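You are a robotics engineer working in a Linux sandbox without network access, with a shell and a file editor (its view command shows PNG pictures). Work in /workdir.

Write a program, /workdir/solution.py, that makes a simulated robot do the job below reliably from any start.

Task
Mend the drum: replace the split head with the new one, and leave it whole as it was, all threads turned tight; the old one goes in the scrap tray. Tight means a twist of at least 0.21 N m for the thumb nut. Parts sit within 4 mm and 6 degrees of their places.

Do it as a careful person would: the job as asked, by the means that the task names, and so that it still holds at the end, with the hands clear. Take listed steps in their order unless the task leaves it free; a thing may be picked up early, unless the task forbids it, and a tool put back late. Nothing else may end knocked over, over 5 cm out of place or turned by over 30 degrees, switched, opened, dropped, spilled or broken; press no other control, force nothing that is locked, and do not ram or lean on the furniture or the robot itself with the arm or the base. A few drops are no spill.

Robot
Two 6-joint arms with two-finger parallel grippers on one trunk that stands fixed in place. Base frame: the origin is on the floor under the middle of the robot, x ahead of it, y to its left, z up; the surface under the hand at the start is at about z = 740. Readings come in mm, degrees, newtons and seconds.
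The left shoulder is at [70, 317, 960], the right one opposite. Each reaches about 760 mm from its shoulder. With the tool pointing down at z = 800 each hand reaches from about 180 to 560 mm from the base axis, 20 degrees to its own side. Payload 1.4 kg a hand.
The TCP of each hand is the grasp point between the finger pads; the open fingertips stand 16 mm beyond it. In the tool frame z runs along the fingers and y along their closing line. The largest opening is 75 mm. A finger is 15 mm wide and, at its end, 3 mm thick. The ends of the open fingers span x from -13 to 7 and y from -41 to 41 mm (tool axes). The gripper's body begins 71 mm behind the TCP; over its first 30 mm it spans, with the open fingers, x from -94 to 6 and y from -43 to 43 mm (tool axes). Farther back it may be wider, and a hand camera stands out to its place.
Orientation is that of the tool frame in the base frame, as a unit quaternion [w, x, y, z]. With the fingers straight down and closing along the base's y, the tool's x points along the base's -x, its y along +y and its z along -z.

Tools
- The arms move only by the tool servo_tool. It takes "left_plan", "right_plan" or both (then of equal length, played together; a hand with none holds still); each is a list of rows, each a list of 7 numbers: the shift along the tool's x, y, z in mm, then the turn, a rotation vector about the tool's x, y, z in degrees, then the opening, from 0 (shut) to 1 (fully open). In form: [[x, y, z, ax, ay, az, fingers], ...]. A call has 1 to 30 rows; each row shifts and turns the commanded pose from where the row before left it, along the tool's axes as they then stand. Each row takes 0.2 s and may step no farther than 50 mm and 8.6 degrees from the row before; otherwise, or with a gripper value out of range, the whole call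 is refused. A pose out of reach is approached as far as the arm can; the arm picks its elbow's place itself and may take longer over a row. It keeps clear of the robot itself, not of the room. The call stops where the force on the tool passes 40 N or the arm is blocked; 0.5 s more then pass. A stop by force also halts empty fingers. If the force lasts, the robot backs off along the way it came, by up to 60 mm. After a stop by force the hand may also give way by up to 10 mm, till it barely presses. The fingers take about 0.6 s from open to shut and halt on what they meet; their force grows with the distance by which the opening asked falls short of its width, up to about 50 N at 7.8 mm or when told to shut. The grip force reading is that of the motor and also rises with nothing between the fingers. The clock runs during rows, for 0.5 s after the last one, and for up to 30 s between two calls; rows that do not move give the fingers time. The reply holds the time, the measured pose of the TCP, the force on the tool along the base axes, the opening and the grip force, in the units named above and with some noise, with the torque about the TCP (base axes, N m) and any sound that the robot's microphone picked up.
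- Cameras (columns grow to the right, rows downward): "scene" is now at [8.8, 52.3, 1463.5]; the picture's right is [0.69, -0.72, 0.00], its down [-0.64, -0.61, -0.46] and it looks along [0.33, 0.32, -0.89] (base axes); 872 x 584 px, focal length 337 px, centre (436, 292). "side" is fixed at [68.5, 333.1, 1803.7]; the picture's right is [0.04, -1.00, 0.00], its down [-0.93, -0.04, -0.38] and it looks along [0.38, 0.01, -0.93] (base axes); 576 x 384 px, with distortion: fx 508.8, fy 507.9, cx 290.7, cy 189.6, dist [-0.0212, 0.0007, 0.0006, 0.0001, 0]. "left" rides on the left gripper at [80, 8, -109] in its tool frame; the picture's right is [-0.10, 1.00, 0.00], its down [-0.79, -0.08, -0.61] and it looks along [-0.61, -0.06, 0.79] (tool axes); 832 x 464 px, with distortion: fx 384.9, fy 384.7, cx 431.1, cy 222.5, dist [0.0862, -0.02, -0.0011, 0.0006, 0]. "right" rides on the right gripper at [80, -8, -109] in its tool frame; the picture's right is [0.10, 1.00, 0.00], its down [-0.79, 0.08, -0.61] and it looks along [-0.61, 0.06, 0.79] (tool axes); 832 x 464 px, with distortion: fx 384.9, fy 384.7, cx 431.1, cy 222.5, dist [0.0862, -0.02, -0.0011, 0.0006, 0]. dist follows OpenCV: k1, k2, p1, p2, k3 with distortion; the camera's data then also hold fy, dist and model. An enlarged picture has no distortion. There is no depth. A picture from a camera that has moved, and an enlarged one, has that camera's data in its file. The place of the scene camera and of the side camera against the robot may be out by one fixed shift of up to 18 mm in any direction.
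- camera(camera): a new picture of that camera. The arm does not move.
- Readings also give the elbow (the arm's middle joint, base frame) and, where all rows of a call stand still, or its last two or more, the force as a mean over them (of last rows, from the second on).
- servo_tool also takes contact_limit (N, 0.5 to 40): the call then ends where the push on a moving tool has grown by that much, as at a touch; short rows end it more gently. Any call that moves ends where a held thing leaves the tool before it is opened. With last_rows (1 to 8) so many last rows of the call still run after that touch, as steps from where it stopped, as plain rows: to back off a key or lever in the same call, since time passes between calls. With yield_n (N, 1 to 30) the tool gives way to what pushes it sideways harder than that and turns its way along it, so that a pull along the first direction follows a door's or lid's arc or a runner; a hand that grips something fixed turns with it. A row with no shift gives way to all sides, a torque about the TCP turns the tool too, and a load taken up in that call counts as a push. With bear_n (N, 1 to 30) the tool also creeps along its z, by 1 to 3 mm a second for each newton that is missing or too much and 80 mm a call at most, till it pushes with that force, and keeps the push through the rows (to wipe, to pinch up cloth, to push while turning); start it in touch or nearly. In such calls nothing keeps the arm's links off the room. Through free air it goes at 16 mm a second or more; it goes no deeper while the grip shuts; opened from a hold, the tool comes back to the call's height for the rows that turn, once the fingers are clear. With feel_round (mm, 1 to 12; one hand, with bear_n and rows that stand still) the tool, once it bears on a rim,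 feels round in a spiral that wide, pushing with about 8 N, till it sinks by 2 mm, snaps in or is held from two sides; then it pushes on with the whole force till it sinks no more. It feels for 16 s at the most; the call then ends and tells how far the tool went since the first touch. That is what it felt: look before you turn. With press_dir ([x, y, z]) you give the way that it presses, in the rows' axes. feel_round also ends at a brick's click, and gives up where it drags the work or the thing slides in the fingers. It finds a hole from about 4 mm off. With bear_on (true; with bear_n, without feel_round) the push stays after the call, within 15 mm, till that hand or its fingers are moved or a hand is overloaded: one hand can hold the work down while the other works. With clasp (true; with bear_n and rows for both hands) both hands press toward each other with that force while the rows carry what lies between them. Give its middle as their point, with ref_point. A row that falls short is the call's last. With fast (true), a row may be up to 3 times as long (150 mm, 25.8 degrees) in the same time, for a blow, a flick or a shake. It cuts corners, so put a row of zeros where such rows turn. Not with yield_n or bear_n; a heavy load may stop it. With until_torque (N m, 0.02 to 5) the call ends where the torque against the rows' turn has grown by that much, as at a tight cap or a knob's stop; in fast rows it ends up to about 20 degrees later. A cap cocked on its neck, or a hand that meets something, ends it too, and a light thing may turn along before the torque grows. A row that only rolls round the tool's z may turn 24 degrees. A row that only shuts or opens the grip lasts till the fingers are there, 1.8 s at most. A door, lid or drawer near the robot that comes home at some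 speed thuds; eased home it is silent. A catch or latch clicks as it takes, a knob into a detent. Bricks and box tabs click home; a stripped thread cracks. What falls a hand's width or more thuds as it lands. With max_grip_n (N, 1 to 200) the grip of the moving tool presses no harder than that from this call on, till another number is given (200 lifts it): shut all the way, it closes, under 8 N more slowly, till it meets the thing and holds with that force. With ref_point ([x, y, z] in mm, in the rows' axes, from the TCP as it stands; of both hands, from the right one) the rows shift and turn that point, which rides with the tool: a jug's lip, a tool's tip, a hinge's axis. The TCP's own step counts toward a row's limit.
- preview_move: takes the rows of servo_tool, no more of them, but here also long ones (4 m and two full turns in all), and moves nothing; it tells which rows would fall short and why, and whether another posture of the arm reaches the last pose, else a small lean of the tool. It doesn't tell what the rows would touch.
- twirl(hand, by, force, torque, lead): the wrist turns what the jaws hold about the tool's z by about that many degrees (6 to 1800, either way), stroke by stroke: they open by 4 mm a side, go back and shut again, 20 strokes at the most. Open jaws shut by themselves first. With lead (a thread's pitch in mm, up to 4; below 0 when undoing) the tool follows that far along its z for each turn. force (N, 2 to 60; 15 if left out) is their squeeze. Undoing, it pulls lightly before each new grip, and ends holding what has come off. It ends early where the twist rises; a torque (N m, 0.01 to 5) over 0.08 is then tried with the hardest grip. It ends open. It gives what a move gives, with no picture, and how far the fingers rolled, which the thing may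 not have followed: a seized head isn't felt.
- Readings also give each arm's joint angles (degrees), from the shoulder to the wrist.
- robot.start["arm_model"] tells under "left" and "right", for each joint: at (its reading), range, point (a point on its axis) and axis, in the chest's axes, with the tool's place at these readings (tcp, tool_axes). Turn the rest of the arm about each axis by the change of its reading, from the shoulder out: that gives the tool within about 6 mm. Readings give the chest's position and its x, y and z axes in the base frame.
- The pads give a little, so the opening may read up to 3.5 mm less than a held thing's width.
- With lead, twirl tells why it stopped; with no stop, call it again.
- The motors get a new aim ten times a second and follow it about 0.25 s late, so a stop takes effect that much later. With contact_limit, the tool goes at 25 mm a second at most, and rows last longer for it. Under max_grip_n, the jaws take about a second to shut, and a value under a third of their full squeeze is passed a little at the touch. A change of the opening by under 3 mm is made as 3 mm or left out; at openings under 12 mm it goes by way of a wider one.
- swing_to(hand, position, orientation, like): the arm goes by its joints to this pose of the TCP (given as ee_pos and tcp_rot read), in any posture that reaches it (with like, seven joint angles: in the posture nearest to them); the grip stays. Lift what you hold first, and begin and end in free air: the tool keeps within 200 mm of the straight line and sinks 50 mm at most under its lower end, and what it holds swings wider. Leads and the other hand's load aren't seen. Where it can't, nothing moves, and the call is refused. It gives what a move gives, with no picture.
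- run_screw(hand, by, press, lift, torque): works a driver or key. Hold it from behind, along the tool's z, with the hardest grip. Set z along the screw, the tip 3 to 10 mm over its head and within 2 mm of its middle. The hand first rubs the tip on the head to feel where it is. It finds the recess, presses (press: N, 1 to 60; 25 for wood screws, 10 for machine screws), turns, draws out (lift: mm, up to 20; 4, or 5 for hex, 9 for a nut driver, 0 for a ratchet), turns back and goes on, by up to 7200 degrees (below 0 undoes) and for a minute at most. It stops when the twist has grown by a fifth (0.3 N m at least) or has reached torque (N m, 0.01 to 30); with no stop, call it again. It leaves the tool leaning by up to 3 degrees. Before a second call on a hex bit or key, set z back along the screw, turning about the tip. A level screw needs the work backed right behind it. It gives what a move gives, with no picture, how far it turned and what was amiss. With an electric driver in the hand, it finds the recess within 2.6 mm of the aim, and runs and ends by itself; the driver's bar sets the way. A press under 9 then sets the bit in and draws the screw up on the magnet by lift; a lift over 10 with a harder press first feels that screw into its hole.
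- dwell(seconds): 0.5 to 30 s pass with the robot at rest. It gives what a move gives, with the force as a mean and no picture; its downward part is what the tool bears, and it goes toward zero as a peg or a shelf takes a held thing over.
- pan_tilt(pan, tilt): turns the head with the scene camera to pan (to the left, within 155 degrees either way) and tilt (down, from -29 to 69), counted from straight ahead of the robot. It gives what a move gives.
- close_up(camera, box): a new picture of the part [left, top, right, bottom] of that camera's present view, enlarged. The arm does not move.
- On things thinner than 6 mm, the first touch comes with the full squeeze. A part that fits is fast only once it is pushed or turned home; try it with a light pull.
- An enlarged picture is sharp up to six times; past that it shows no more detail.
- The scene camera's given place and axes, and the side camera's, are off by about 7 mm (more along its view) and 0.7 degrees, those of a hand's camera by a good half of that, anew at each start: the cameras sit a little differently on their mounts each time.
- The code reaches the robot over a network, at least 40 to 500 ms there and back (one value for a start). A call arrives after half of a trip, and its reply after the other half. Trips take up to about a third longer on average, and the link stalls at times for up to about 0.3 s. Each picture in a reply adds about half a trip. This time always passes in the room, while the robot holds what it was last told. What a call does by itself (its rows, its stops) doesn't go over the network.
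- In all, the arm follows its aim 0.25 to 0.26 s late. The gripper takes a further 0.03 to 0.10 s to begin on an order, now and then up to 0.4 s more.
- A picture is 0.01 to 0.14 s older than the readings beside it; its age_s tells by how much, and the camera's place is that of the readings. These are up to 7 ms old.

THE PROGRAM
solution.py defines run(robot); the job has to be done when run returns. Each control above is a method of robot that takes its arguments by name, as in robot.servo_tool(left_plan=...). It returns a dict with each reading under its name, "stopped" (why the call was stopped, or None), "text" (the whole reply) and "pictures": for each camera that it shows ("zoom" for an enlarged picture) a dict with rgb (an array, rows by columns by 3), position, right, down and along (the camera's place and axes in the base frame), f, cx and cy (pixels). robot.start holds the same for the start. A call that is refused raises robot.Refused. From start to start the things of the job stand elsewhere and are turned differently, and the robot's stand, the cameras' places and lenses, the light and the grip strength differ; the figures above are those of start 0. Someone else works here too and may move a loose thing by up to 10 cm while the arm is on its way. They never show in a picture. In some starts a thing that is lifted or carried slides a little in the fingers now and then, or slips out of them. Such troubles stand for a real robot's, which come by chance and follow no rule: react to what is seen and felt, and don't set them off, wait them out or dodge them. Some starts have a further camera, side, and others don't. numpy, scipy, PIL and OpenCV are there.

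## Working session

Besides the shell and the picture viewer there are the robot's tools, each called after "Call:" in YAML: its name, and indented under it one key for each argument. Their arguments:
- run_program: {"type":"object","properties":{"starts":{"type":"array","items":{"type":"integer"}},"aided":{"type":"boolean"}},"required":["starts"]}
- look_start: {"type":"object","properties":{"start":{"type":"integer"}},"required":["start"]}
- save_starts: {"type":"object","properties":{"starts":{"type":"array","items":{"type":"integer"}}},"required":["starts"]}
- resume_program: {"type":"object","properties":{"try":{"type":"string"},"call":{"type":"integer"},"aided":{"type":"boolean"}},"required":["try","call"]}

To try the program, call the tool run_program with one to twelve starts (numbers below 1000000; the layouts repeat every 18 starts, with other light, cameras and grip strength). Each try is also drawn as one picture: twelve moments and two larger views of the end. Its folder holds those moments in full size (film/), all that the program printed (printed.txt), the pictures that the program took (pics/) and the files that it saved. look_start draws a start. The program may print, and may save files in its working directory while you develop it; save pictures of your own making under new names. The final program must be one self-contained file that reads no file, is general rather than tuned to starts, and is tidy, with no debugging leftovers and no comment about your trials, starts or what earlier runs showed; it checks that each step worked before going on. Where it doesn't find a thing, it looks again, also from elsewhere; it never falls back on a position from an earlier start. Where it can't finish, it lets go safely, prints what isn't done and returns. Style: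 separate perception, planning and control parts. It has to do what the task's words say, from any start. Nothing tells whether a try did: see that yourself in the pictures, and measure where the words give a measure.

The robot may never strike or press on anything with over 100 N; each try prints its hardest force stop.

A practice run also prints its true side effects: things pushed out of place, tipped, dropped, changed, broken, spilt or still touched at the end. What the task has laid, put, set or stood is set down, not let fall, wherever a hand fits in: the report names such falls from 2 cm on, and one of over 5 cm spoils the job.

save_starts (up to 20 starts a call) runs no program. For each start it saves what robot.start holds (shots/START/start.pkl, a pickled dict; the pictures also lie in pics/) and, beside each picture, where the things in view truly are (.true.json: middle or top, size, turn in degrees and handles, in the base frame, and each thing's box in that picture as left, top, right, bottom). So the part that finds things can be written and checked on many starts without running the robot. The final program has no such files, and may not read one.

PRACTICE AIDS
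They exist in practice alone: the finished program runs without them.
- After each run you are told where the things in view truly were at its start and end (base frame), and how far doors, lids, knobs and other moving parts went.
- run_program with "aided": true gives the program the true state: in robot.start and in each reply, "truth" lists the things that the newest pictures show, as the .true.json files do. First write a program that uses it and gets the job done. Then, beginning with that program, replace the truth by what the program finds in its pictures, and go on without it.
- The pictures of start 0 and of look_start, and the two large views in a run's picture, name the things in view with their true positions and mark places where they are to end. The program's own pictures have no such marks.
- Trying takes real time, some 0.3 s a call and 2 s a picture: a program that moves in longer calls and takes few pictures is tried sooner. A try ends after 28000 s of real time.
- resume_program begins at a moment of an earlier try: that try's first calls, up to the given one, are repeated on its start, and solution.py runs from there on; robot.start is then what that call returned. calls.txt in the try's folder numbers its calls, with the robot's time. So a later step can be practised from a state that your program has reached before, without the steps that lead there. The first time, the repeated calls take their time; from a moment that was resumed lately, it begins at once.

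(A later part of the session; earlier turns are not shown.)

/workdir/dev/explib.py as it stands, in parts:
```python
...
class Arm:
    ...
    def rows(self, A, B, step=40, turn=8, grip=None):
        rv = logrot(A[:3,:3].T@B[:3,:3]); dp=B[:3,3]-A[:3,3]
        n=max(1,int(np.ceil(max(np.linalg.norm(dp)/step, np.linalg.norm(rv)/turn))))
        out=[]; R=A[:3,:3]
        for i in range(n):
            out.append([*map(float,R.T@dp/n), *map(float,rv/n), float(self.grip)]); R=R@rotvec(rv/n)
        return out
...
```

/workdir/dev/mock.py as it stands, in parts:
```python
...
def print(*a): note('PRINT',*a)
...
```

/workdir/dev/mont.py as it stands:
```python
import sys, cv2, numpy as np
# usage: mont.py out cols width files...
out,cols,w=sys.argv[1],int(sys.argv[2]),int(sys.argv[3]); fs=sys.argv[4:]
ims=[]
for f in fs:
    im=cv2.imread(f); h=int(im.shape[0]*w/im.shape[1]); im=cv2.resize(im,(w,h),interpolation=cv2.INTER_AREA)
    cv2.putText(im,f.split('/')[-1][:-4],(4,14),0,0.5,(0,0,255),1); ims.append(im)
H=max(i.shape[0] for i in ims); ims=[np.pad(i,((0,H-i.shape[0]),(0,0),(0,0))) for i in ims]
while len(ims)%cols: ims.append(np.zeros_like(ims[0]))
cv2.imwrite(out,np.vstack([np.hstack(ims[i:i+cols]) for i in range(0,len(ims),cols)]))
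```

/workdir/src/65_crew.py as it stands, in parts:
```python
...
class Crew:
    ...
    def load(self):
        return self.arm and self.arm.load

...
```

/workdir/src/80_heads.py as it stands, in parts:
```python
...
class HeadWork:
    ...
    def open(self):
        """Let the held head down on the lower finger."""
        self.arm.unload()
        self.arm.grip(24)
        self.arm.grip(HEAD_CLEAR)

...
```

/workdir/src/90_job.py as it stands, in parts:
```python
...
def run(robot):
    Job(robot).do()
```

```bash
cd /workdir && cat > dev/calls.py <<'EOF'
import pickle,sys,numpy as np
np.set_printoptions(precision=1,suppress=True,linewidth=200)
L=pickle.load(open(sys.argv[1]+'/log.pkl','rb'))
for i in range(int(sys.argv[2]),int(sys.argv[3])+1):
    n,kw,r=L[i]
    if n!='servo_tool': print(i,n,{k:v for k,v in kw.items()}); continue
    s='left' if 'left_plan' in kw else 'right'; rows=np.array(kw[s+'_plan'])
    print(i,s,len(rows),'open %.1f'%(rows[-1,6]*75),{k:v for k,v in kw.items() if 'plan' not in k},'t',r['t'],'pos',r[s+'_ee_pos'],'F',r[s+'_force'],'M',r[s+'_torque'],'w',r[s+'_grip_width'],'gf',r[s+'_grip_force'],[l for l in r['text'].split('\n') if not l.startswith(('left','right','t:','chest','head pan'))])
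    if len(sys.argv)>4: print(rows)
EOF
python3 dev/calls.py runs/019_start2 455 461; python3 dev/calls.py runs/019_start2 458 458 v | tail -n +2; ls runs/019_start2/*.jpg | tail -30 | xargs -n1 basename | tr '\n' ' '; ls runs/019_start2/pics | tail -50 | tr '\n' ' '
```

```text
455 left 7 open 24.0 {} t 915.8 pos [440.1, 136.5, 834.4] F [-0.6, -0.2, 2.3] M [0.0, -0.01, -0.02] w 23.8 gf 0.1 []
456 left 13 open 0.0 {} t 919.4 pos [436.5, 139.4, 864.0] F [0.4, 0.2, -4.2] M [0.06, 0.09, 0.01] w 3.5 gf 57.8 []
457 camera {'camera': 'left'}
458 left 20 open 0.0 {} t 922.9 pos [404.6, 211.5, 875.4] F [-0.6, 0.7, 0.2] M [0.01, 0.02, -0.01] w 0.0 gf 44.2 ['stopped in row 9 (left hand): the held thing left the tool; the commanded pose is now the measured one']
459 left 1 open 0.0 {} t 923.7 pos [404.4, 211.3, 875.4] F [-2.1, 0.7, 0.3] M [0.05, 0.02, -0.03] w 0.0 gf 44.5 []
460 left 1 open 16.0 {} t 924.6 pos [405.4, 210.9, 875.3] F [-0.2, 0.0, -0.4] M [-0.02, 0.0, 0.0] w 16.1 gf 0.0 []
461 left 6 open 16.0 {} t 926.4 pos [405.8, 209.9, 907.8] F [-3.3, 0.9, -1.1] M [-0.06, -0.03, 0.01] w 16.1 gf 0.0 []
[[ 3.3  5.7  2.6  0.4  0.7  3.6  0. ]
 [ 0.8 10.7 -1.  -0.1 -0.   7.3  0. ]
 [ 0.  12.3 -0.6 -0.8 -0.5  7.3  0. ]
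 [ 2.3 10.3 -0.8 -0.1  0.   7.3  0. ]
 [ 2.9  9.9 -0.8 -0.1  0.   7.3  0. ]
 [ 3.6  9.5 -0.7 -0.1  0.1  7.3  0. ]
 [ 4.1  8.9 -0.6 -0.1  0.1  7.3  0. ]
 [ 4.6  8.2 -0.6 -0.1  0.1  7.3  0. ]
 [ 5.   7.5 -0.5 -0.1  0.1  7.3  0. ]
 [ 5.2  6.8 -0.4 -0.1  0.1  7.3  0. ]
 [ 5.4  6.  -0.3 -0.1  0.1  7.3  0. ]
 [ 5.4  5.2 -0.3 -0.   0.1  7.3  0. ]
 [ 5.4  4.4 -0.2 -0.   0.1  7.3  0. ]
 [ 2.7  1.8 -0.1 -0.   0.1  3.7  0. ]
 [ 1.1 -0.8 25.4  1.3  1.2 -0.   0. ]
 [-0.9  1.3 30.2 -0.  -0.   0.   0. ]
 [ 1.  -0.7 29.6 -0.  -0.   0.   0. ]
 [ 1.2 -1.1 14.5 -0.  -0.   0.   0. ]
 [-0.  -0.   0.  -0.  -0.   0.   0. ]
 [-0.  -0.   0.  -0.  -0.   0.   0. ]]
o0476_40.jpg o0476_6.jpg o0479.jpg o0479_40.jpg o0479_6.jpg o0484h.jpg o0486.jpg o0494.jpg o0494_40.jpg o0494_6.jpg o0495.jpg o0495_40.jpg o0495_6.jpg o0497.jpg o0497_40.jpg o0497_6.jpg o0499.jpg o0501.jpg o0502.jpg o0503.jpg o0505.jpg o0505_6.jpg o0507.jpg o0507_40.jpg o0507_6.jpg o0508.jpg o0508_40.jpg o0508_6.jpg o0510.jpg o0511.jpg 514_zoom.json 514_zoom.png 516_zoom.json 516_zoom.png 518_zoom.json 518_zoom.png 520_zoom.json 520_zoom.png 521_zoom.json 521_zoom.png 522_zoom.json 522_zoom.png 524_zoom.json 524_zoom.png 526_zoom.json 526_zoom.png 527_zoom.json 527_zoom.png 530_right.json 530_right.png 532_right.json 532_right.png 535_right.json 535_right.png 537_zoom.json 537_zoom.png 546_zoom.json 546_zoom.png 547_zoom.json 547_zoom.png 549_zoom.json 549_zoom.png 551_zoom.json 551_zoom.png 553_zoom.json 553_zoom.png 554_zoom.json 554_zoom.png 555_zoom.json 555_zoom.png 557_zoom.json 557_zoom.png 559_zoom.json 559_zoom.png 560_zoom.json 560_zoom.png 562_zoom.json 562_zoom.png 563_zoom.json 563_zoom.png 
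```

```bash
cd /workdir && R=runs/019_start2; python3 dev/mont.py view/a.png 3 520 $R/o0457h.jpg $R/o0463.jpg $R/o0475.jpg $R/o0476_40.jpg $R/o0484h.jpg $R/o0495_40.jpg; tail -70 $R/calls.txt | head -24 | cut -c1-150
```

```text
443 885.8 s close_up
444 886.4 s camera
445 890.4 s servo_tool
446 890.5 s close_up
447 893.5 s servo_tool
448 894.3 s servo_tool
449 895.3 s servo_tool
450 897.2 s servo_tool
451 897.3 s close_up
452 907.2 s servo_tool
453 913.4 s servo_tool
454 913.4 s camera
455 915.8 s servo_tool
456 919.4 s servo_tool
457 919.5 s camera
458 922.9 s servo_tool
459 923.7 s servo_tool
460 924.6 s servo_tool
461 926.4 s servo_tool
462 930.6 s servo_tool
463 930.6 s close_up
464 932.7 s pan_tilt
465 932.8 s close_up
466 934.5 s pan_tilt
```

View /workdir/view/a.png

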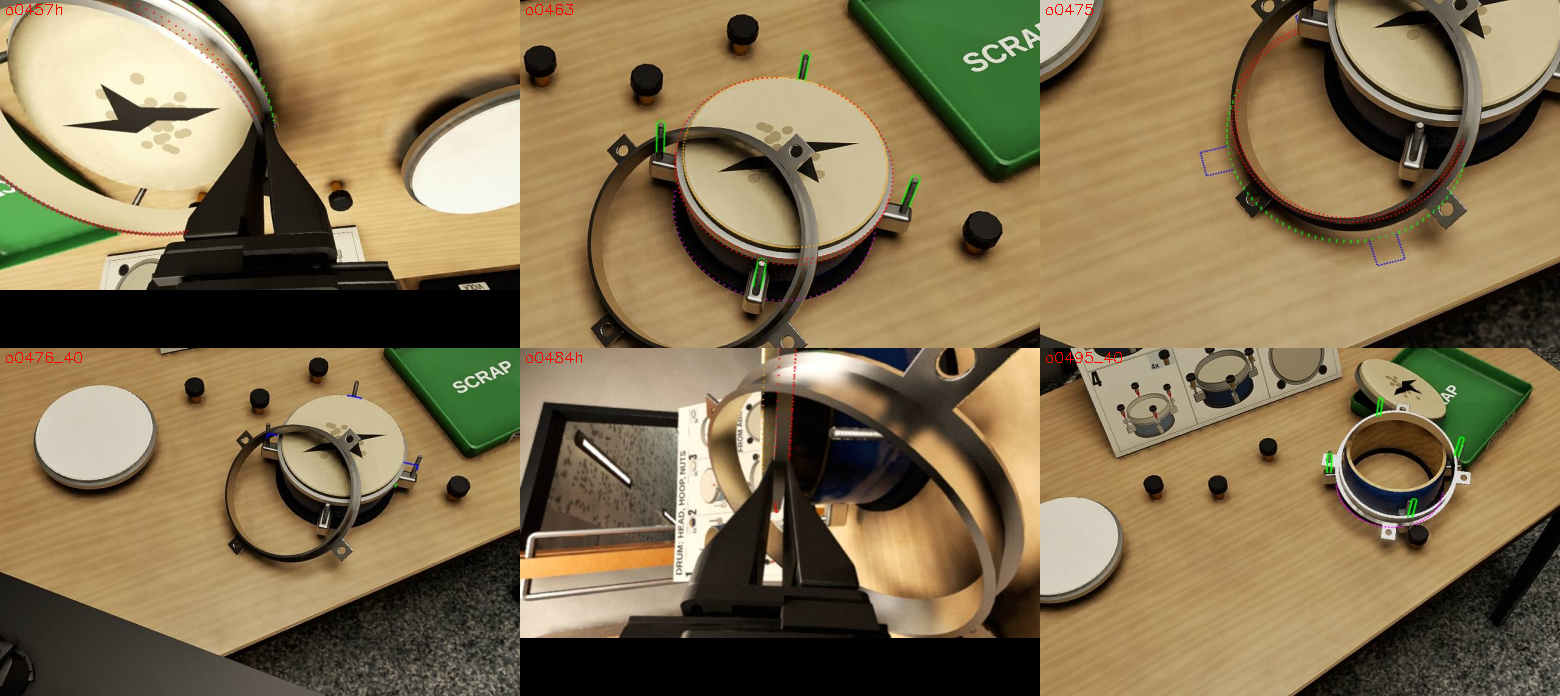

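```bash
cd /workdir && grep -n -B14 -A3 "MISHAP # 238" runs/019_start0/notes.txt | cut -c1-220; echo; sed -n '/CHECKPOINT 5/,/MISHAP # 460/p' runs/019_start0/notes.txt | grep -v core | cut -c1-220
```

```text
241-  core l 0 # 225 sup 0.61 n 114 sur 0 d [-0.1  0.4 -0.   0.1]
242-   regrip miss [-0.76  0.82  1.83] bias [0. 0. 0.]
243-   stroke 30.2 -> 6.58  homing [0. 0.] end miss [0.23 1.25 1.08] w 28.5 Mz -0.05 F [ 3.6 -1.3 -0.2]
244-   lift [ 2.67  0.54 11.3 ] [-1.8  0.2 -1.6]
245- held third nut # 230 sup 0.63 n 51 moved [  1.2   1.3  -0.5  -0.1 -27.1   0.1] tilt 26.9 w 28.5 est [335.1 273.9 867.1] true [322, 280, 866] -116 2
246- look drum l 0.4 # 231 sup 0.56 n 573 sur 0 d [-0.1  0.5 -0.   0.1] est [400.2 341.7] 45.2 true [390, 349, 783] -89 0
247-  core l 0 # 231 sup 0.76 n 117 sur 0 d [-0.2  0.1  0.   0. ]
248-  spot [376. 210. 740.]
249-   route 2 0.0
250- held third nut # 233 sup 0.52 n 51 moved [ 0.3  0.  -0.5 -0.  -0.2 -0. ] tilt 1.5 w 28.5 est [375.4 210.  777.2] true [367, 221, 776] 142 26
251-   lower 6.0 miss [0.33 2.59 1.48] F [-1.7  1.2  4.2]
252- look third nut l 0.4 # 238 sup 0.03 n 73 sur 1 d [-0.   2.6 -0.  -0.2] est [376.7 214.2] 119.3 true [364, 196, 762] -157 135
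253- look third nut l 6 # 238 sup 0.33 n 50 sur 21 d [-24.2  17.9  -0.2  -0.1] est [376.7 214.2] 119.3 true [364, 196, 762] -157 135
254- look third nut l 40 # 238 sup 0.33 n 50 sur 1 d [-24.2  17.8  -0.1   0. ] est [376.7 214.2] 119.3 true [364, 196, 762] -157 135
255:MISHAP # 238 confirm < set_down < remove_nuts | the third nut has moved
256-   route 1 0.0
257- look drum s 0.4 # 243 sup 0.60 n 989 sur 1 d [ 2.  -2.1 -0.1  0.1] est [399.7 343.5] 45.4 true [390, 349, 783] -89 0
258-  core s 0 # 243 sup 0.73 n 224 sur 1 d [ 0.9 -0.7 -0.1 -0. ]

CHECKPOINT 5 399 put the hoop back t 820.0 real 1359
  hoop take 23.8125 left
   route 0 0.0
 look hoop l 0.4 # 401 sup 0.56 n 210 sur 4 d [ 0.1  2.2  0.7 -0.1] est [371.4 773.4] -83.2 true [361, 775, 752] 142 0
   hoop miss [ 0.16  0.05 -1.33]
 held hoop # 404 sup 0.52 n 124 moved [-1.8  0.1 -0.5 -0.2 -1.   0.7] tilt 1.8 w 3.5 est [368.7 764.7 777.3] true [358, 766, 777] 140 2
 look drum s 0.4 # 405 sup 0.52 n 569 sur 1 d [-0.   0.1  1.   0. ] est [401.2 346.8] 43.1 true [389, 351, 783] -91 0
   route 1 0.0
 held hoop # 407 sup 0.46 n 125 moved [-0.4  0.  -0.1  0.2  0.3  0.2] tilt 0.5 w 3.5 est [402.2 346.3 860.4] true [391, 352, 862] -93 1
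 look drum s 0.4 # 408 sup 0.53 n 529 sur 1 d [-0.3  0.1  1.   0. ] est [401.2 346.8] 43.1 true [389, 351, 783] -91 0
 sight hoop # 408 sup 0.61 n 513 moved [ 1.   0.1  0.7 -0.9 -0.2 -1.2] rel [  1.8   0.3 109.1] yaw -1.6 tilt 1.4 true [391, 352, 862] -93 1 true [389, 351, 783] -91 0
 look drum s 0.4 # 410 sup 0.55 n 437 sur 2 d [ 0.2  0.1  0.8 -0.1] est [401.1 346.8] 43.1 true [389, 351, 783] -91 0
 sight hoop # 410 sup 0.61 n 514 moved [-0.   0.3  0.2  0.1  0.  -0.1] rel [ 0.1  2.3 90. ] yaw -0.6 tilt 0.5 true [390, 354, 842] -92 0 true [389, 351, 783] -91 0
HOVER 0 [ 1.67  0.55 90.56  2.75  1.62 90.73  1.69  2.7  89.53  0.61  1.64 89.36]
 look drum s 0.4 # 412 sup 0.53 n 533 sur 2 d [-0.2  0.2  1.3 -0. ] est [401.1 346.8] 43.1 true [389, 351, 783] -91 0
 sight hoop # 412 sup 0.61 n 517 moved [-0.   0.3 -0.4  0.  -0.1  0.1] rel [  2.7   1.7 106.4] yaw 0.0 tilt 0.7 true [392, 353, 859] -91 1 true [389, 351, 783] -91 0
 look drum s 0.4 # 414 sup 0.56 n 416 sur 2 d [ 0.2  0.   0.6 -0.1] est [401.1 346.8] 43.1 true [389, 351, 783] -91 0
 sight hoop # 414 sup 0.62 n 515 moved [ 0.2 -0.1  0.2  0.   0.  -0. ] rel [ 0.9 -0.1 90.2] yaw 0.1 tilt 0.4 true [390, 351, 842] -91 0 true [389, 351, 783] -91 0
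HOVER 1 [ 0.62 -0.44 90.81  0.36 -0.69 90.51  0.62 -0.95 89.57  0.87 -0.69 89.86]
 look drum s 0.4 # 417 sup 0.64 n 308 sur 1 d [ 0.2 -0.6 -0.7  0.3] est [401.1 346.8] 43.1 true [390, 351, 783] -91 0
 sight hoop # 417 sup 0.60 n 514 moved [ 0.2  0.5  0.9  0.3  0.4 -0.3] rel [ 0.5  1.4 69.8] yaw -0.4 tilt 0.1 true [390, 352, 822] -91 0 true [390, 351, 783] -91 0
DOWN 1 [ 1.34 -0.04 70.    2.09  0.7  69.91  1.34  1.45 69.58  0.6   0.71 69.66] [ 4.8  0.6 -1. ]
   route 0 0.0
 look drum s 0.4 # 421 sup 0.49 n 918 sur 1 d [ 0.5  0.8  0.5 -0.4] est [401.4 346.2] 43.5 true [390, 351, 783] -91 0
 fitted hoop 421 sup 0.59 n 568 [ 0.76  0.82  0.25  0.   -0.07 -0.39]
CHECKPOINT 6 421 put the thumb nuts back t 862.5 real 1417
NUT 0 left 0 -90 120 t 862.5
   route 0 0.0
 look first nut l 0.4 # 423 sup 0.36 n 84 sur 4 d [-2.6  0.9 -0.2  0.3] est [472.4 512.4] -38.9 true [462, 517, 758] 158 0
 look first nut l 6 # 423 sup 0.37 n 83 sur 0 d [-2.7  0.8 -0.   0. ] est [472.4 512.4] -38.9 true [462, 517, 758] 158 0
 look first nut l 40 # 423 sup 0.37 n 83 sur 0 d [-2.7  0.8 -0.  -0. ] est [472.4 512.4] -38.9 true [462, 517, 758] 158 0
   pick miss [ 2.62 -2.66  1.21]
 held first nut # 427 sup 0.44 n 51 moved [-0.6 -0.4 -2.   0.  -3.8  0. ] tilt 3.8 w 28.5 est [471.6 509.5 785.2] true [461, 513, 785] 159 2
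   route 1 0.0
   # 428 servo_tool ['left hand out of reach, approached as far as the arm can: row 9 (row 9: joint 4 at its end (1 is at the shoulder); short by 9.0 mm and 3.0 degrees)'
MISHAP # 428 _send < play < travel < slip_on < fit_nuts | out of reach
 look drum s 0.4 # 430 sup 0.50 n 908 sur 0 d [ 0.6  0.7  0.4 -0.4] est [401.3 346.3] 43.4 true [390, 351, 783] -91 0
 look tray s 0.4 # 432 sup 0.64 n 359 sur 3 d [ 0.2 -0.1 -0.3  0.1] est [460.6  45.1] 87.9 true [451, 56, 755] -92 0
 look second nut s 0.4 # 434 sup 0.00 n 0 sur 0 d [0. 0. 0. 0.] est [339.7 499.3] 131.8 true [328, 503, 758] -121 0
 look second nut s 6 # 434 sup 0.00 n 0 sur 0 d [0. 0. 0. 0.] est [339.7 499.3] 131.8 true [328, 503, 758] -121 0
 look second nut s 40 # 434 sup 0.00 n 0 sur 0 d [0. 0. 0. 0.] est [339.7 499.3] 131.8 true [328, 503, 758] -121 0
 look second nut s 0.4 # 435 sup 0.00 n 0 sur 0 d [0. 0. 0. 0.] est [339.7 499.3] 131.8 true [328, 503, 758] -121 0
 look second nut s 6 # 435 sup 0.00 n 0 sur 0 d [0. 0. 0. 0.] est [339.7 499.3] 131.8 true [328, 503, 758] -121 0
 look second nut s 40 # 435 sup 0.00 n 0 sur 0 d [0. 0. 0. 0.] est [339.7 499.3] 131.8 true [328, 503, 758] -121 0
 look third nut s 0.4 # 437 sup 0.27 n 88 sur 0 d [-0.1 -0.  -0.   0. ] est [366.2 177.8] 119.3 true [364, 196, 762] -157 135
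 look third nut s 6 # 437 sup 0.27 n 88 sur 0 d [-0.1 -0.  -0.   0. ] est [366.2 177.8] 119.3 true [364, 196, 762] -157 135
 look third nut s 40 # 437 sup 0.27 n 88 sur 0 d [-0.1 -0.  -0.   0. ] est [366.2 177.8] 119.3 true [364, 196, 762] -157 135
 look fourth nut s 0.4 # 439 sup 0.22 n 96 sur 3 d [ 0.2  2.   0.2 -0. ] est [543.  247.7] -142.9 true [537, 253, 758] 142 0
 look fourth nut s 6 # 439 sup 0.75 n 96 sur 1 d [-3.4  3.9  0.  -0. ] est [543.  247.7] -142.9 true [537, 253, 758] 142 0
 look old head s 0.4 # 441 sup 0.59 n 360 sur 0 d [-0.2  0.2 -0.1 -0. ] est [470.3  64. ] -0.0 true [460, 71, 752] -109 0
NUT 0 left -3.7323858626900246 -90 -30 t 879.2
   route 0 0.0
 look drum l 0.4 # 443 sup 0.47 n 554 sur 2 d [ 1.5  0.5 -0.7  0. ] est [401.3 346.3] 43.4 true [390, 351, 783] -91 0
 look drum l 0.4 # 445 sup 0.46 n 552 sur 1 d [ 0.6  1.5 -0.1 -0.1] est [401.4 346.4] 43.5 true [390, 351, 783] -91 0
 held first nut # 446 sup 0.50 n 56 moved [ 0.9  0.3 -1.7 -0.2  2.5 -0. ] tilt 2.5 w 28.5 est [473.  413.1 879.9] true [461, 417, 880] 122 4
   tip 446 sup 0.79 n 106 [-0.3   0.42 -0.02]
INSERT 0 [0. 0. 0.] landing [ 1.92 -4.13  1.06] miss [ 2.14 -4.77 -0.87] F [ 0.4 -0.4  4.3]
INSERT 0 [-1.34  2.89  0.  ] landing [-0.29 -2.92  1.94] miss [-0.83 -1.13 -7.04] F [-3.6 -0.2  0.9]
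 held first nut # 454 sup 0.43 n 57 moved [-0.1  0.4  0.2 -0.7  1.2 -0. ] tilt 1.1 w 28.5 est [472.1 414.7 837.3] true [460, 418, 839] 122 2
 look drum l 0.4 # 457 sup 0.48 n 734 sur 1 d [ 0.6  0.5 -0.5 -0.3] est [401.1 346.7] 43.5 true [390, 351, 783] -91 0
 look drum l 0.4 # 459 sup 0.47 n 449 sur 6 d [-1.2  2.7  1.   0.5] est [401.3 346.4] 43.5 true [390, 351, 783] -91 0
   regrip miss [-2.39 -3.5  -8.84] bias [0. 0. 0.]
MISHAP # 460 regrip < run_down < fit_nuts | the fingers did not get round the first nut
```

```bash
cd /workdir && sed -n '/CHECKPOINT 5/,/MISHAP # 485/p' runs/019_start1/notes.txt | grep -v core | cut -c1-220
```

```text
CHECKPOINT 5 423 put the hoop back t 925.2 real 1547
  hoop take 16.610576923076923 left
   route 0 0.0
 look hoop l 0.4 # 425 sup 0.56 n 304 sur 2 d [-1.6 -1.7  0.5 -0.1] est [664.2 322.3] 60.7 true [663, 318, 752] -75 0
   hoop miss [ 1.88 -5.8  -3.12]
 held hoop # 428 sup 0.41 n 163 moved [-1.9 -0.1 -0.3  0.5 -0.2 -0.7] tilt 1.8 w 3.2 est [662.7 330.2 778.3] true [660, 324, 777] -71 2
 look drum s 0.4 # 429 sup 0.52 n 586 sur 1 d [-0.1 -1.1  0.5  0.6] est [422.3  11.5] -0.7 true [423, 8, 783] -135 0
   route 2 0.0
 held hoop # 431 sup 0.59 n 166 moved [-0.4  0.   0.2 -0.1  0.   0. ] tilt 1.0 w 3.2 est [421.3  11.7 859. ] true [422, 10, 859] -134 1
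 look drum s 0.4 # 432 sup 0.56 n 394 sur 1 d [ 0.4 -0.7  0.   0.6] est [422.3  11.5] -0.7 true [423, 8, 783] -135 0
 sight hoop # 432 sup 0.67 n 348 moved [ 0.1  1.   0.2  0.1 -0.   1.6] rel [ -1.1   1.4 107.3] yaw 1.2 tilt 1.0 true [422, 10, 859] -134 1 true [423, 8, 783] -135 0
 look drum s 0.4 # 434 sup 0.57 n 313 sur 1 d [ 0.4 -0.6  0.   0.6] est [422.3  11.5] -0.7 true [423, 8, 783] -135 0
 sight hoop # 434 sup 0.65 n 350 moved [-1.1 -1.6 -0.   0.1  0.1 -0.3] rel [ 0.3  3.4 87.9] yaw 0.4 tilt 1.2 true [423, 12, 840] -135 1 true [423, 8, 783] -135 0
HOVER 0 [ 0.24  4.14 86.38 -0.41  3.44 89.18  0.27  2.77 89.49  0.92  3.46 86.69]
 look drum s 0.4 # 436 sup 0.57 n 359 sur 1 d [ 0.5 -0.7 -0.2  0.6] est [422.3  11.5] -0.6 true [423, 8, 783] -135 0
 sight hoop # 436 sup 0.66 n 355 moved [-0.7 -0.3 -0.2 -0.   0.2 -0. ] rel [-2.5  4.7 98.6] yaw 0.1 tilt 2.2 true [421, 13, 850] -135 2 true [423, 8, 783] -135 0
 look drum s 0.4 # 438 sup 0.58 n 324 sur 1 d [ 0.4 -0.7  0.1  0.6] est [422.3  11.5] -0.7 true [423, 8, 783] -135 0
 sight hoop # 438 sup 0.64 n 349 moved [ 0.8  0.6  0.2  0.1 -0.1  0.2] rel [ 1.8  2.7 88.7] yaw 0.2 tilt 0.9 true [425, 11, 841] -135 1 true [423, 8, 783] -135 0
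HOVER 1 [ 1.78  3.08 87.55  1.47  2.74 89.78  1.8   2.42 89.92  2.11  2.75 87.69]
 look drum s 0.4 # 440 sup 0.59 n 290 sur 1 d [ 0.3 -0.7  0.1  0.5] est [422.3  11.5] -0.6 true [423, 8, 783] -135 0
 sight hoop # 440 sup 0.67 n 348 moved [ 0.7  1.3  0.  -0.1  0.   0.2] rel [ -6.3  -0.7 100.2] yaw -0.7 tilt 1.7 true [417, 7, 852] -136 1 true [423, 8, 783] -135 0
 look drum s 0.4 # 442 sup 0.57 n 269 sur 1 d [ 0.3 -0.7  0.2  0.5] est [422.3  11.5] -0.7 true [423, 8, 783] -135 0
 sight hoop # 442 sup 0.66 n 341 moved [ 0.3  0.2  0.1 -0.  -0.1  0. ] rel [-3.5 -2.4 89.1] yaw -0.7 tilt 0.9 true [419, 6, 841] -136 1 true [423, 8, 783] -135 0
HOVER 2 [-3.47 -3.63 87.99 -2.24 -2.44 90.23 -3.44 -1.21 90.24 -4.68 -2.41 88.  ]
 look drum s 0.4 # 444 sup 0.55 n 360 sur 1 d [ 0.4 -0.7  0.1  0.6] est [422.2  11.5] -0.7 true [423, 8, 783] -135 0
 sight hoop # 444 sup 0.67 n 356 moved [-2.  -2.  -0.4  0.   0.1 -0.4] rel [-3.6  1.6 99.3] yaw 0.1 tilt 2.2 true [420, 10, 851] -135 2 true [423, 8, 783] -135 0
 look drum s 0.4 # 446 sup 0.57 n 331 sur 1 d [ 0.4 -0.7  0.1  0.5] est [422.2  11.5] -0.7 true [423, 8, 783] -135 0
 sight hoop # 446 sup 0.65 n 352 moved [ 0.7 -0.3  0.3 -0.  -0.2  0.1] rel [ 2.5  1.  87.6] yaw 0.4 tilt 1.0 true [425, 9, 840] -135 1 true [423, 8, 783] -135 0
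HOVER 3 [ 2.43  1.83 86.38  1.69  1.04 88.87  2.46  0.28 88.83  3.2   1.07 86.34]
 look drum s 0.4 # 448 sup 0.60 n 328 sur 1 d [ 0.4 -0.6 -0.   0.5] est [422.3  11.4] -0.6 true [423, 8, 783] -135 0
 sight hoop # 448 sup 0.67 n 350 moved [ 0.9  2.1 -0.1 -0.   0.1  0.2] rel [-3.6  3.7 99.1] yaw 0.1 tilt 2.1 true [420, 12, 851] -135 2 true [423, 8, 783] -135 0
 look drum s 0.4 # 450 sup 0.59 n 276 sur 1 d [ 0.3 -0.6  0.3  0.5] est [422.3  11.5] -0.6 true [423, 8, 783] -135 0
 sight hoop # 450 sup 0.67 n 341 moved [ 0.5  0.1  0.2 -0.1 -0.1  0. ] rel [-1.5 -2.2 86.9] yaw -0.5 tilt 0.8 true [421, 6, 839] -136 1 true [423, 8, 783] -135 0
HOVER 4 [-1.52 -3.04 85.9  -0.7  -2.25 87.93 -1.5  -1.44 87.99 -2.32 -2.23 85.96]
 look drum s 0.4 # 452 sup 0.54 n 354 sur 1 d [ 0.4 -0.8  0.   0.6] est [422.3  11.5] -0.7 true [423, 8, 783] -135 0
 sight hoop # 452 sup 0.67 n 354 moved [-1.9 -2.  -0.3  0.1 -0.  -0.4] rel [ -4.6   1.9 100.3] yaw 0.2 tilt 1.9 true [419, 10, 852] -135 2 true [423, 8, 783] -135 0
 look drum s 0.4 # 454 sup 0.58 n 337 sur 1 d [ 0.4 -0.7  0.2  0.5] est [422.2  11.5] -0.7 true [423, 8, 783] -135 0
 sight hoop # 454 sup 0.65 n 350 moved [ 0.7  0.1  0.2 -0.1 -0.   0.1] rel [ 2.3  1.6 88.9] yaw 0.5 tilt 0.9 true [425, 10, 841] -135 1 true [423, 8, 783] -135 0
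HOVER 5 [ 2.23  2.43 87.88  1.41  1.57 90.08  2.25  0.74 89.93  3.07  1.59 87.73]
 look drum s 0.4 # 456 sup 0.60 n 330 sur 1 d [ 0.3 -0.7  0.1  0.5] est [422.3  11.5] -0.6 true [423, 8, 783] -135 0
 sight hoop # 456 sup 0.67 n 348 moved [ 1.   2.1 -0.   0.1  0.1  0.3] rel [ -3.5   2.3 100.1] yaw -0.1 tilt 2.2 true [420, 10, 851] -135 2 true [423, 8, 783] -135 0
 look drum s 0.4 # 458 sup 0.60 n 300 sur 1 d [ 0.3 -0.7  0.2  0.5] est [422.3  11.5] -0.7 true [423, 8, 783] -135 0
 sight hoop # 458 sup 0.67 n 341 moved [ 0.3 -0.3  0.  -0.   0.   0. ] rel [-0.7 -0.8 89.1] yaw -0.2 tilt 0.8 true [422, 7, 841] -136 1 true [423, 8, 783] -135 0
HOVER 6 [-0.68 -1.23 88.19 -0.26 -0.83 90.12 -0.67 -0.41 90.05 -1.09 -0.82 88.12]
 look drum s 0.4 # 461 sup 0.56 n 228 sur 0 d [-0.1  0.1  0.2 -0. ] est [422.2  11.5] -0.6 true [423, 8, 783] -135 0
 sight hoop # 461 sup 0.62 n 329 moved [ 0.2  0.3  0.3 -0.2 -0.2 -0. ] rel [ 1.1 -2.  69. ] yaw -0.0 tilt 0.0 true [424, 6, 821] -135 0 true [423, 8, 783] -135 0
DOWN 6 [ 1.09 -2.02 69.12  1.16 -1.95 69.03  1.09 -1.87 68.97  1.01 -1.95 69.06] [ 3.5 -0.7  2.9]
   route 0 0.0
 look drum s 0.4 # 465 sup 0.46 n 909 sur 2 d [ 0.6 -2.   0.3 -0. ] est [422.2  11.6] -0.7 
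 fitted hoop 465 sup 0.56 n 571 [ 0.68 -1.81  0.37 -0.02  0.1  -0.02]
CHECKPOINT 6 465 put the thumb nuts back t 998.5 real 1661
NUT 0 left 36 -92 28 t 998.5
   route 0 0.0
 look first nut l 0.4 # 467 sup 0.01 n 105 sur 4 d [ 2.  -2.2 -0.3 -0.1] est [472.4 159.4] -80.8 true [519, 190, 758] 88 180
 look first nut l 6 # 467 sup 0.01 n 104 sur 0 d [-0.  -1.2 -0.  -0. ] est [472.4 159.4] -80.8 true [519, 190, 758] 88 180
 look first nut l 40 # 467 sup 0.22 n 57 sur 2 d [-48.   25.4  -0.    0. ] est [472.4 159.4] -80.8 true [519, 190, 758] 88 180
MISHAP # 467 confirm < pick_up < fit_nuts | the first nut is not seen where it was
   route 0 0.0
 look drum s 0.4 # 472 sup 0.46 n 909 sur 1 d [ 0.6 -1.9  0.3 -0. ] est [422.3  11.5] -0.7 
 look tray s 0.4 # 474 sup 0.63 n 228 sur 0 d [-0.  -0.   0.4  0. ] est [ 253.7 -283.7] 42.9 true [258, -286, 755] -137 0
 look first nut s 0.4 # 476 sup 0.00 n 94 sur 0 d [0. 0. 0. 0.] est [472.4 159.4] -80.8 true [519, 190, 758] 88 180
 look first nut s 6 # 476 sup 0.05 n 94 sur 20 d [-19.6  19.    0.2   0. ] est [472.4 159.4] -80.8 true [519, 190, 758] 88 180
 look first nut s 40 # 476 sup 0.41 n 96 sur 1 d [-22.6  36.3  -0.   -0. ] est [472.4 159.4] -80.8 true [519, 190, 758] 88 180
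 look second nut s 0.4 # 478 sup 0.63 n 85 sur 1 d [ 0.1 -1.1  0.  -0. ] est [ 330.8 -103.3] -36.0 true [331, -108, 758] 75 0
 look third nut s 0.4 # 479 sup 0.70 n 83 sur 1 d [-0.8  0.7 -0.  -0. ] est [294.6 -41.3] 105.3 true [295, -46, 758] 120 0
 look fourth nut s 0.4 # 481 sup 0.72 n 95 sur 8 d [-3.5  1.7  0.3  0. ] est [ 470.3 -173.4] -121.8 true [474, -175, 758] 171 0
 look old head s 0.4 # 483 sup 0.48 n 224 sur 0 d [ 0.2 -0.1 -0.  -0. ] est [ 250.6 -311.6] 0.0 true [252, -316, 752] -164 0
NUT 0 left 36 -92 28 t 1017.6
   route 0 0.0
 look first nut l 0.4 # 485 sup 0.12 n 106 sur 13 d [0.3 3.9 2.3 0.1] est [504.3 187.7] -80.8 true [519, 190, 758] 88 180
 look first nut l 6 # 485 sup 0.10 n 102 sur 9 d [-12.9 -13.3  -0.4   0. ] est [504.3 187.7] -80.8 true [519, 190, 758] 88 180
 look first nut l 40 # 485 sup 0.14 n 96 sur 0 d [-18.9 -13.   -0.1   0. ] est [504.3 187.7] -80.8 true [519, 190, 758] 88 180
MISHAP # 485 confirm < pick_up < fit_nuts | the first nut is not seen where it was
```

```bash
cd /workdir && cat > dev/track.py <<'EOF'
# list changes in the true state of things over the calls of a run
import pickle,sys,numpy as np
L=pickle.load(open(sys.argv[1]+'/log.pkl','rb')); want=sys.argv[2]; lo=int(sys.argv[3]) if len(sys.argv)>3 else 0; hi=int(sys.argv[4]) if len(sys.argv)>4 else 9999
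known=[]
for i,(n,kw,r) in enumerate(L):
    t=r.get('truth'); t=t['things'] if isinstance(t,dict) else t
    if not r.get('pictures'): continue
    for x in t or []:
        if want in x['name'] and 'centre' in x:
            c=np.array(x['centre'])
            if not any(np.linalg.norm(c-k)<4 and abs(x['tilt']-tl)<5 for k,tl in known):
                known.append((c,x['tilt']))
                if lo<=i<=hi: print(i,n,x['name'],c,x['yaw'],x['tilt'])
EOF
python3 dev/track.py runs/019_start1 nut | grep -v " 83[0-9]\.\]" | head -40;  grep -n -A12 "held first nut" runs/019_start1/notes.txt | head -24 | cut -c1-200;  sed -n '/CHECKPOINT 2/,/CHECKPOINT 5/p' runs/019_start1/notes.txt | grep -v core | cut -c1-200
```

```text
126 close_up thumb nut [518.  11. 867.] -137.0 2
129 close_up thumb nut [472. 155. 779.] 142.0 1
134 close_up thumb nut [473. 155. 758.] 142.0 0
196 close_up thumb nut [430. 109. 868.] -161.0 0
199 close_up thumb nut [ 331. -108.  780.] 75.0 1
204 close_up thumb nut [ 331. -108.  758.] 75.0 0
266 close_up thumb nut [321.  10. 867.] -166.0 0
269 close_up thumb nut [295. -47. 781.] 120.0 0
275 close_up thumb nut [295. -46. 758.] 120.0 0
351 close_up thumb nut [418. -91. 862.] -160.0 0
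354 close_up thumb nut [ 474. -176.  774.] 172.0 1
359 close_up thumb nut [ 474. -175.  758.] 171.0 0
467 close_up thumb nut [519. 190. 758.] 88.0 180
137: held first nut # 126 sup 0.58 n 80 moved [-1.7 -1.2 -2.7  1.7 -1.8 -0. ] tilt 1.8 w 28.0 est [518.9  15.4 868. ] true [518, 11, 867] -137 2
138- look drum l 0.4 # 127 sup 0.64 n 178 sur 1 d [ 1.6 -0.7  0.4 -0.1] est [418.   13.1] 1.2 true [418, 9, 783] -134 0
139-  core l 0 # 127 sup 0.62 n 22 sur 0 d [ 0.  -0.3 -0.   0.2]
140-  spot [472. 162. 740.]
141-   route 2 0.0
142: held first nut # 129 sup 0.47 n 80 moved [ 0.1  0.1 -0.2 -0.   0.   0. ] tilt 0.2 w 28.0 est [471.9 162.  780.1] true [472, 155, 779] 142 1
143-   lower 6.0 miss [1.8  0.29 0.21] F [-0.1 -0.6  3.1]
144- look first nut l 0.4 # 134 sup 0.48 n 107 sur 3 d [ 0.9 -0.2  1.  -0. ] est [473.2 161.4] -80.8 true [473, 155, 758] 142 0
145-NUT 1 left 0 -133 77 t 284.2
146-   route 2 0.0
147- look drum l 0.4 # 137 sup 0.53 n 281 sur 3 d [-2.9 -1.  -0.5 -0.6] est [419.6  13.4] 1.4 true [418, 9, 783] -134 0
148-  core l 0 # 137 sup 0.70 n 84 sur 0 d [-0.3 -0.4 -0.1  0. ]
149- look drum l 0.4 # 139 sup 0.55 n 841 sur 5 d [-2.4  1.8 -0.6 -0.6] est [418.9  12.4] 1.4 true [418, 9, 783] -134 0
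150-  core l 0 # 139 sup 0.70 n 294 sur 6 d [-1.6  0.9 -0.3 -0.4]
151- look drum l 0.4 # 141 sup 0.56 n 670 sur 1 d [ 0.7 -0.5  0.4  0. ] est [417.7  12.8] 0.9 true [418, 9, 783] -134 0
152-  core l 0 # 141 sup 0.62 n 154 sur 0 d [ 0.3 -0.2  0.   0. ]
153-   regrip miss [-0.49  0.14 -0.31] bias [0. 0. 0.]
154-   stroke 25.1 -> 0.07  homing [ 0. -0.] end miss [ 2.63  0.31 -0.08] w 28.0 Mz -0.06 F [-5.6  3.1 -1.6]
CHECKPOINT 2 359 take the hoop off t 782.0 real 1373
  hoop options [(-4, 'l', array([664., 318.])), (52, 'r', array([ 448., -462.])), (54, 'r', array([ 388., -522.])), (56, 'r', array([ 376., -606.]))]
   route 1 0.0
   route 0 0.0
 look drum l 0.4 # 362 sup 0.50 n 481 sur 1 d [-1.3  0.8 -0.3  0.6] est [421.5   9.9] -2.6 true [422, 8, 783] -137 0
   hoop miss [-2.64  0.67  0.27]
 held hoop # 365 sup 0.47 n 133 moved [-1.   0.  -0.2 -0.2 -3.1 -0.3] tilt 3.4 w 2.8 est [417.   17.9 848.8] true [421, 19, 848] -133 2
   route 2 0.0
 held hoop # 367 sup 0.56 n 145 moved [-0.5  0.   0.5  0.2  2.9 -4.8] tilt 2.8 w 2.8 est [656.9 324.5 766.8] true [654, 321, 764] -70 4
   lower 6.0 miss [3.49 1.66 2.04] F [-10.2  -0.1   2. ]
 look hoop l 0.4 # 371 sup 0.55 n 322 sur 16 d [2.1 3.6 4.  0.4] est [667.4 320.4] 60.4 true [663, 318, 752] -75 0
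CHECKPOINT 3 371 put the split head in the scrap tray t 819.8 real 1418
HEAD drum left -90 -72 10 -102 38 t 819.8
   route 2 0.0
 look drum l 0.4 # 373 sup 0.43 n 215 sur 4 d [-2.4  3.1 -1.7  1.1] est [421.   10.1] -2.4 true [423, 9, 783] -136 0
 look drum l 0.4 # 375 sup 0.46 n 275 sur 13 d [ 0.  -1.1 -1.6 -0.4] est [418.1  12. ] -1.8 true [423, 9, 783] -136 0
   enter miss [-0.37 -2.41  0.55] [-1.3  1.6  2.1]
 held old head # 378 sup 0.55 n 112 moved [ 0.3  0.3  0.3 -0.2  0.   0.7] tilt 10.3 w 15.2 est [418.1  11.9 857.4] true [421, 8, 857] -135 10
 look tray s 0.4 # 380 sup 0.64 n 227 sur 1 d [-0.   0.   0.5  0. ] est [ 253.9 -285.8] 43.0 true [258, -286, 755] -137 0
   route 1 0.0
 held old head # 382 sup 0.48 n 112 moved [-0.3  0.1 -0.4 -0.1 -0.   0.1] tilt 38.3 w 15.2 est [ 249.4 -296.7  835.7] true [254, -299, 834] -171 39
 look tray l 0.4 # 383 sup 0.62 n 137 sur 2 d [ 1.9  2.4 -0.4 -0.2] est [ 253.6 -286.2] 43.0 true [258, -286, 755] -137 0
   route 0 0.0
 look old head s 0.4 # 392 sup 0.49 n 224 sur 0 d [ 2.8 -3.6 -0.1  0. ] est [ 248.6 -308.2] 0.0 true [252, -316, 752] -164 0
CHECKPOINT 4 392 lay the new head on the shell t 867.3 real 1473
HEAD rest left -90 -39 14 -69 14 t 867.3
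   route 0 0.0
 look new head l 0.4 # 394 sup 0.36 n 282 sur 1 d [-0.5 -1.9  0.2 -0.2] est [609.1 123. ] -0.0 true [609, 120, 779] -131 0
   route 2 0.0
 look new head l 0.4 # 396 sup 0.29 n 147 sur 1 d [ 0.1  1.1 -0.2  0.1] est [608.6 122.4] 0.0 true [609, 120, 779] -131 0
 look new head l 6 # 396 sup 0.30 n 146 sur 0 d [-0.7  1.4  0.2  0. ] est [608.6 122.4] 0.0 true [609, 120, 779] -131 0
 look new head l 40 # 396 sup 0.30 n 146 sur 0 d [-0.8  1.5  0.3  0. ] est [608.6 122.4] 0.0 true [609, 120, 779] -131 0
 look new head l 0.4 # 398 sup 0.33 n 199 sur 3 d [-0.2 -1.3  0.2 -0.1] est [608.7 122.7] 0.0 true [609, 120, 779] -131 0
 look new head l 6 # 398 sup 0.33 n 198 sur 2 d [-1.6 -1.7  0.6 -0. ] est [608.7 122.7] 0.0 true [609, 120, 779] -131 0
   enter miss [ 0.19 -2.68  1.58] [-0.8  0.2 -0.5]
 held new head # 402 sup 0.58 n 109 moved [-0.1  0.3  0.1  0.  -0.   0.3] tilt 14.5 w 15.8 est [605.6 120.9 828.1] true [608, 119, 827] -131 15
 look drum s 0.4 # 404 sup 0.74 n 228 sur 3 d [ 4.1  0.  -0.   1.4] est [418.7  11.3] -1.9 true [423, 8, 783] -135 0
   route 1 0.0
 held new head # 406 sup 0.56 n 107 moved [ 0.2 -0.   0.3 -0.   0.   0. ] tilt 14.5 w 15.8 est [422.4   3.8 871.5] true [426, 1, 871] -161 15
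 look drum l 0.4 # 407 sup 0.72 n 97 sur 1 d [-1.5 -0.3  0.  -0.4] est [422.4  11.2] -0.6 true [423, 8, 783] -135 0
 look drum s 0.4 # 408 sup 0.76 n 159 sur 0 d [ 0.4 -0.   0.1  0.2] est [422.1  11.3] -0.8 true [423, 8, 783] -135 0
 sight new head # 408 sup 0.54 n 296 moved [ 0.9  0.9  0.  -0.3  0.1  0. ] rel [  1.6  -5.7 123.6] yaw -68.1 tilt 14.7 true [426, 1, 871] -161 15 true [423, 8, 783] -135 0
 held new head # 410 sup 0.55 n 109 moved [0.2 0.1 0.2 0.1 0.  0.4] tilt 14.4 w 15.8 est [420.7   3.2 847.1] true [422, 0, 847] -162 14
 look drum l 0.4 # 411 sup 0.71 n 75 sur 1 d [-1.1  0.2 -0.2 -0.3] est [422.3  11.3] -0.7 true [423, 8, 783] -135 0
 look drum s 0.4 # 412 sup 0.74 n 147 sur 0 d [ 0.6 -0.1 -0.2  0.1] est [421.9  11.4] -0.7 true [423, 8, 783] -135 0
 sight new head # 412 sup 0.59 n 300 moved [-0.2  0.1 -0.1 -0.3  0.1 -0. ] rel [-1.7 -6.2 99.7] yaw -68.7 tilt 14.5 true [422, 0, 847] -162 14 true [423, 8, 783] -135 0
   route 0 0.0
 look drum s 0.4 # 423 sup 0.51 n 586 sur 1 d [ 0.1 -1.2  0.4  0.6] est [422.2  11.3] -0.7 
 fitted new head 423 sup 0.57 n 360 [ 0.08 -1.1   0.46 -0.13  0.08 -0.  ]
CHECKPOINT 5 423 put the hoop back t 925.2 real 1547
```

```bash
cd /workdir && R=runs/019_start1; cat > dev/pic.py <<'EOF'
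# montage of the program's pictures at given call numbers: pic.py run out cols width calls...
import sys,glob,os,subprocess,pickle
R=sys.argv[1]; L=pickle.load(open(R+'/log.pkl','rb'))
files=sorted([f for f in glob.glob(R+'/pics/*.png')],key=lambda f:int(os.path.basename(f).split('_')[0]))
nums=sorted({int(os.path.basename(f).split('_')[0]) for f in files})
calls=[i for i,(n,kw,r) in enumerate(L) if r.get('pictures')]
if len(nums)==len(calls)-1: calls=calls[1:]
assert len(nums)==len(calls),(len(nums),len(calls))
out=[]
for c in sys.argv[5:]:
    k=min(range(len(calls)),key=lambda j:abs(calls[j]-int(c)))
    f=glob.glob(R+'/pics/%03d_*.png'%nums[k])[0]; g='/tmp/c%d.png'%calls[k]; subprocess.run(['cp',f,g]); out.append(g)
subprocess.run(['python3','dev/mont.py',sys.argv[2],sys.argv[3],sys.argv[4]]+out)
EOF
python3 dev/pic.py $R view/a.png 4 400 362 365 367 371 373 375 378 394 396 398 402 404; ls $R/pics | head -5; ls $R/pics | wc -l
```

```text
000_left.json
000_left.png
000_right.json
000_right.png
000_scene.json
410
```

View /workdir/view/a.png

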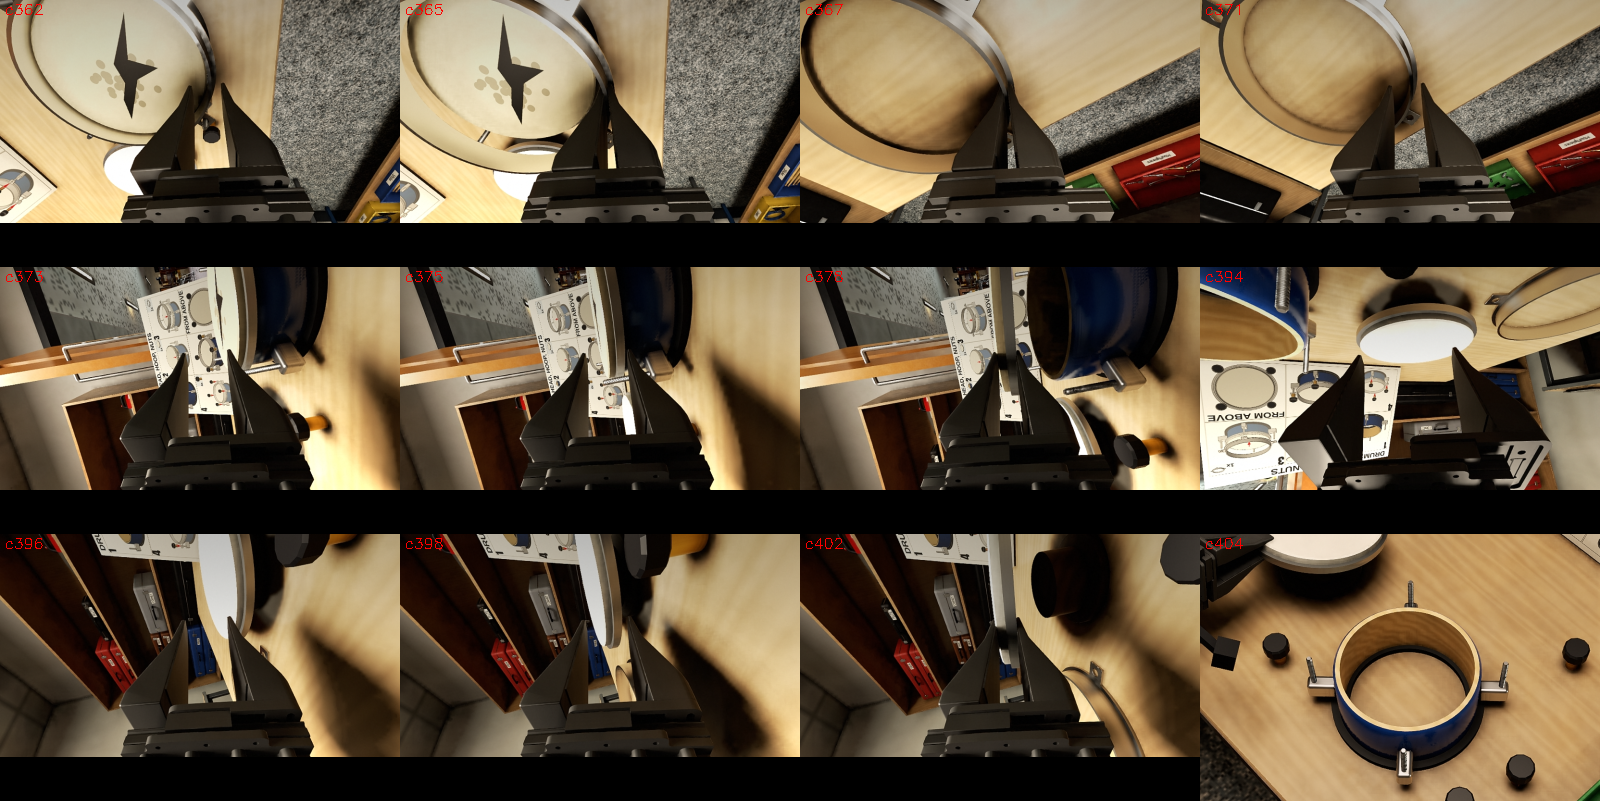

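```bash
cd /workdir && R=runs/019_start1; python3 dev/pic.py $R view/a.png 4 400 404 406 407 408 410 412 423 425 428 429 432 465; python3 dev/calls.py $R 403 423 | grep -v -E "camera|close_up" | cut -c1-170
```

```text
403 pan_tilt {'pan': 1.5472965374484533, 'tilt': 61.015366162763605}
405 left 12 open 0.0 {} t 898.2 pos [395.5, 75.0, 890.7] F [2.3, -0.6, -2.7] M [0.06, 0.1, 0.04] w 15.8 gf 55.9 []
409 left 8 open 0.0 {} t 902.4 pos [392.7, 75.2, 866.5] F [-1.6, 0.9, 2.1] M [0.06, 0.12, 0.02] w 15.8 gf 56.0 []
413 left 7 open 0.0 {} t 906.5 pos [395.0, 74.6, 847.5] F [-2.9, 0.1, 1.4] M [0.07, 0.12, 0.04] w 15.8 gf 55.6 []
414 left 4 open 0.0 {} t 907.9 pos [396.5, 80.8, 848.0] F [1.4, -2.2, -3.0] M [0.03, 0.03, 0.06] w 15.5 gf 56.1 []
415 left 1 open 24.0 {} t 909.0 pos [396.3, 80.9, 848.1] F [2.0, -0.7, -2.2] M [0.05, 0.03, 0.08] w 23.8 gf 0.2 []
416 left 1 open 34.0 {} t 910.4 pos [396.0, 80.8, 848.3] F [1.4, -1.6, -2.6] M [0.03, 0.0, 0.1] w 33.8 gf 0.1 []
417 left 4 open 34.0 {} t 911.9 pos [395.2, 81.8, 838.5] F [-2.0, -0.7, 3.3] M [0.03, 0.07, 0.01] w 33.8 gf 0.0 []
418 left 6 open 34.0 {} t 913.7 pos [393.0, 94.7, 839.9] F [0.7, -1.2, -3.8] M [0.0, 0.02, 0.04] w 33.8 gf 0.1 []
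419 left 9 open 34.0 {} t 916.2 pos [393.0, 94.3, 816.8] F [-1.4, -0.8, 2.8] M [0.02, 0.06, 0.04] w 33.8 gf 0.1 []
420 left 6 open 34.0 {} t 918.0 pos [383.9, 115.4, 822.2] F [0.8, -1.7, -3.3] M [0.01, 0.01, 0.07] w 33.8 gf 0.1 []
421 left 5 open 34.0 {} t 919.7 pos [382.4, 119.9, 857.1] F [0.6, -1.8, -4.1] M [0.0, -0.03, 0.05] w 33.8 gf 0.1 []
422 left 24 open 34.0 {} t 925.2 pos [122.5, 519.0, 1041.5] F [0.5, 0.1, -3.2] M [0.04, -0.08, 0.0] w 33.8 gf 0.0 []
```

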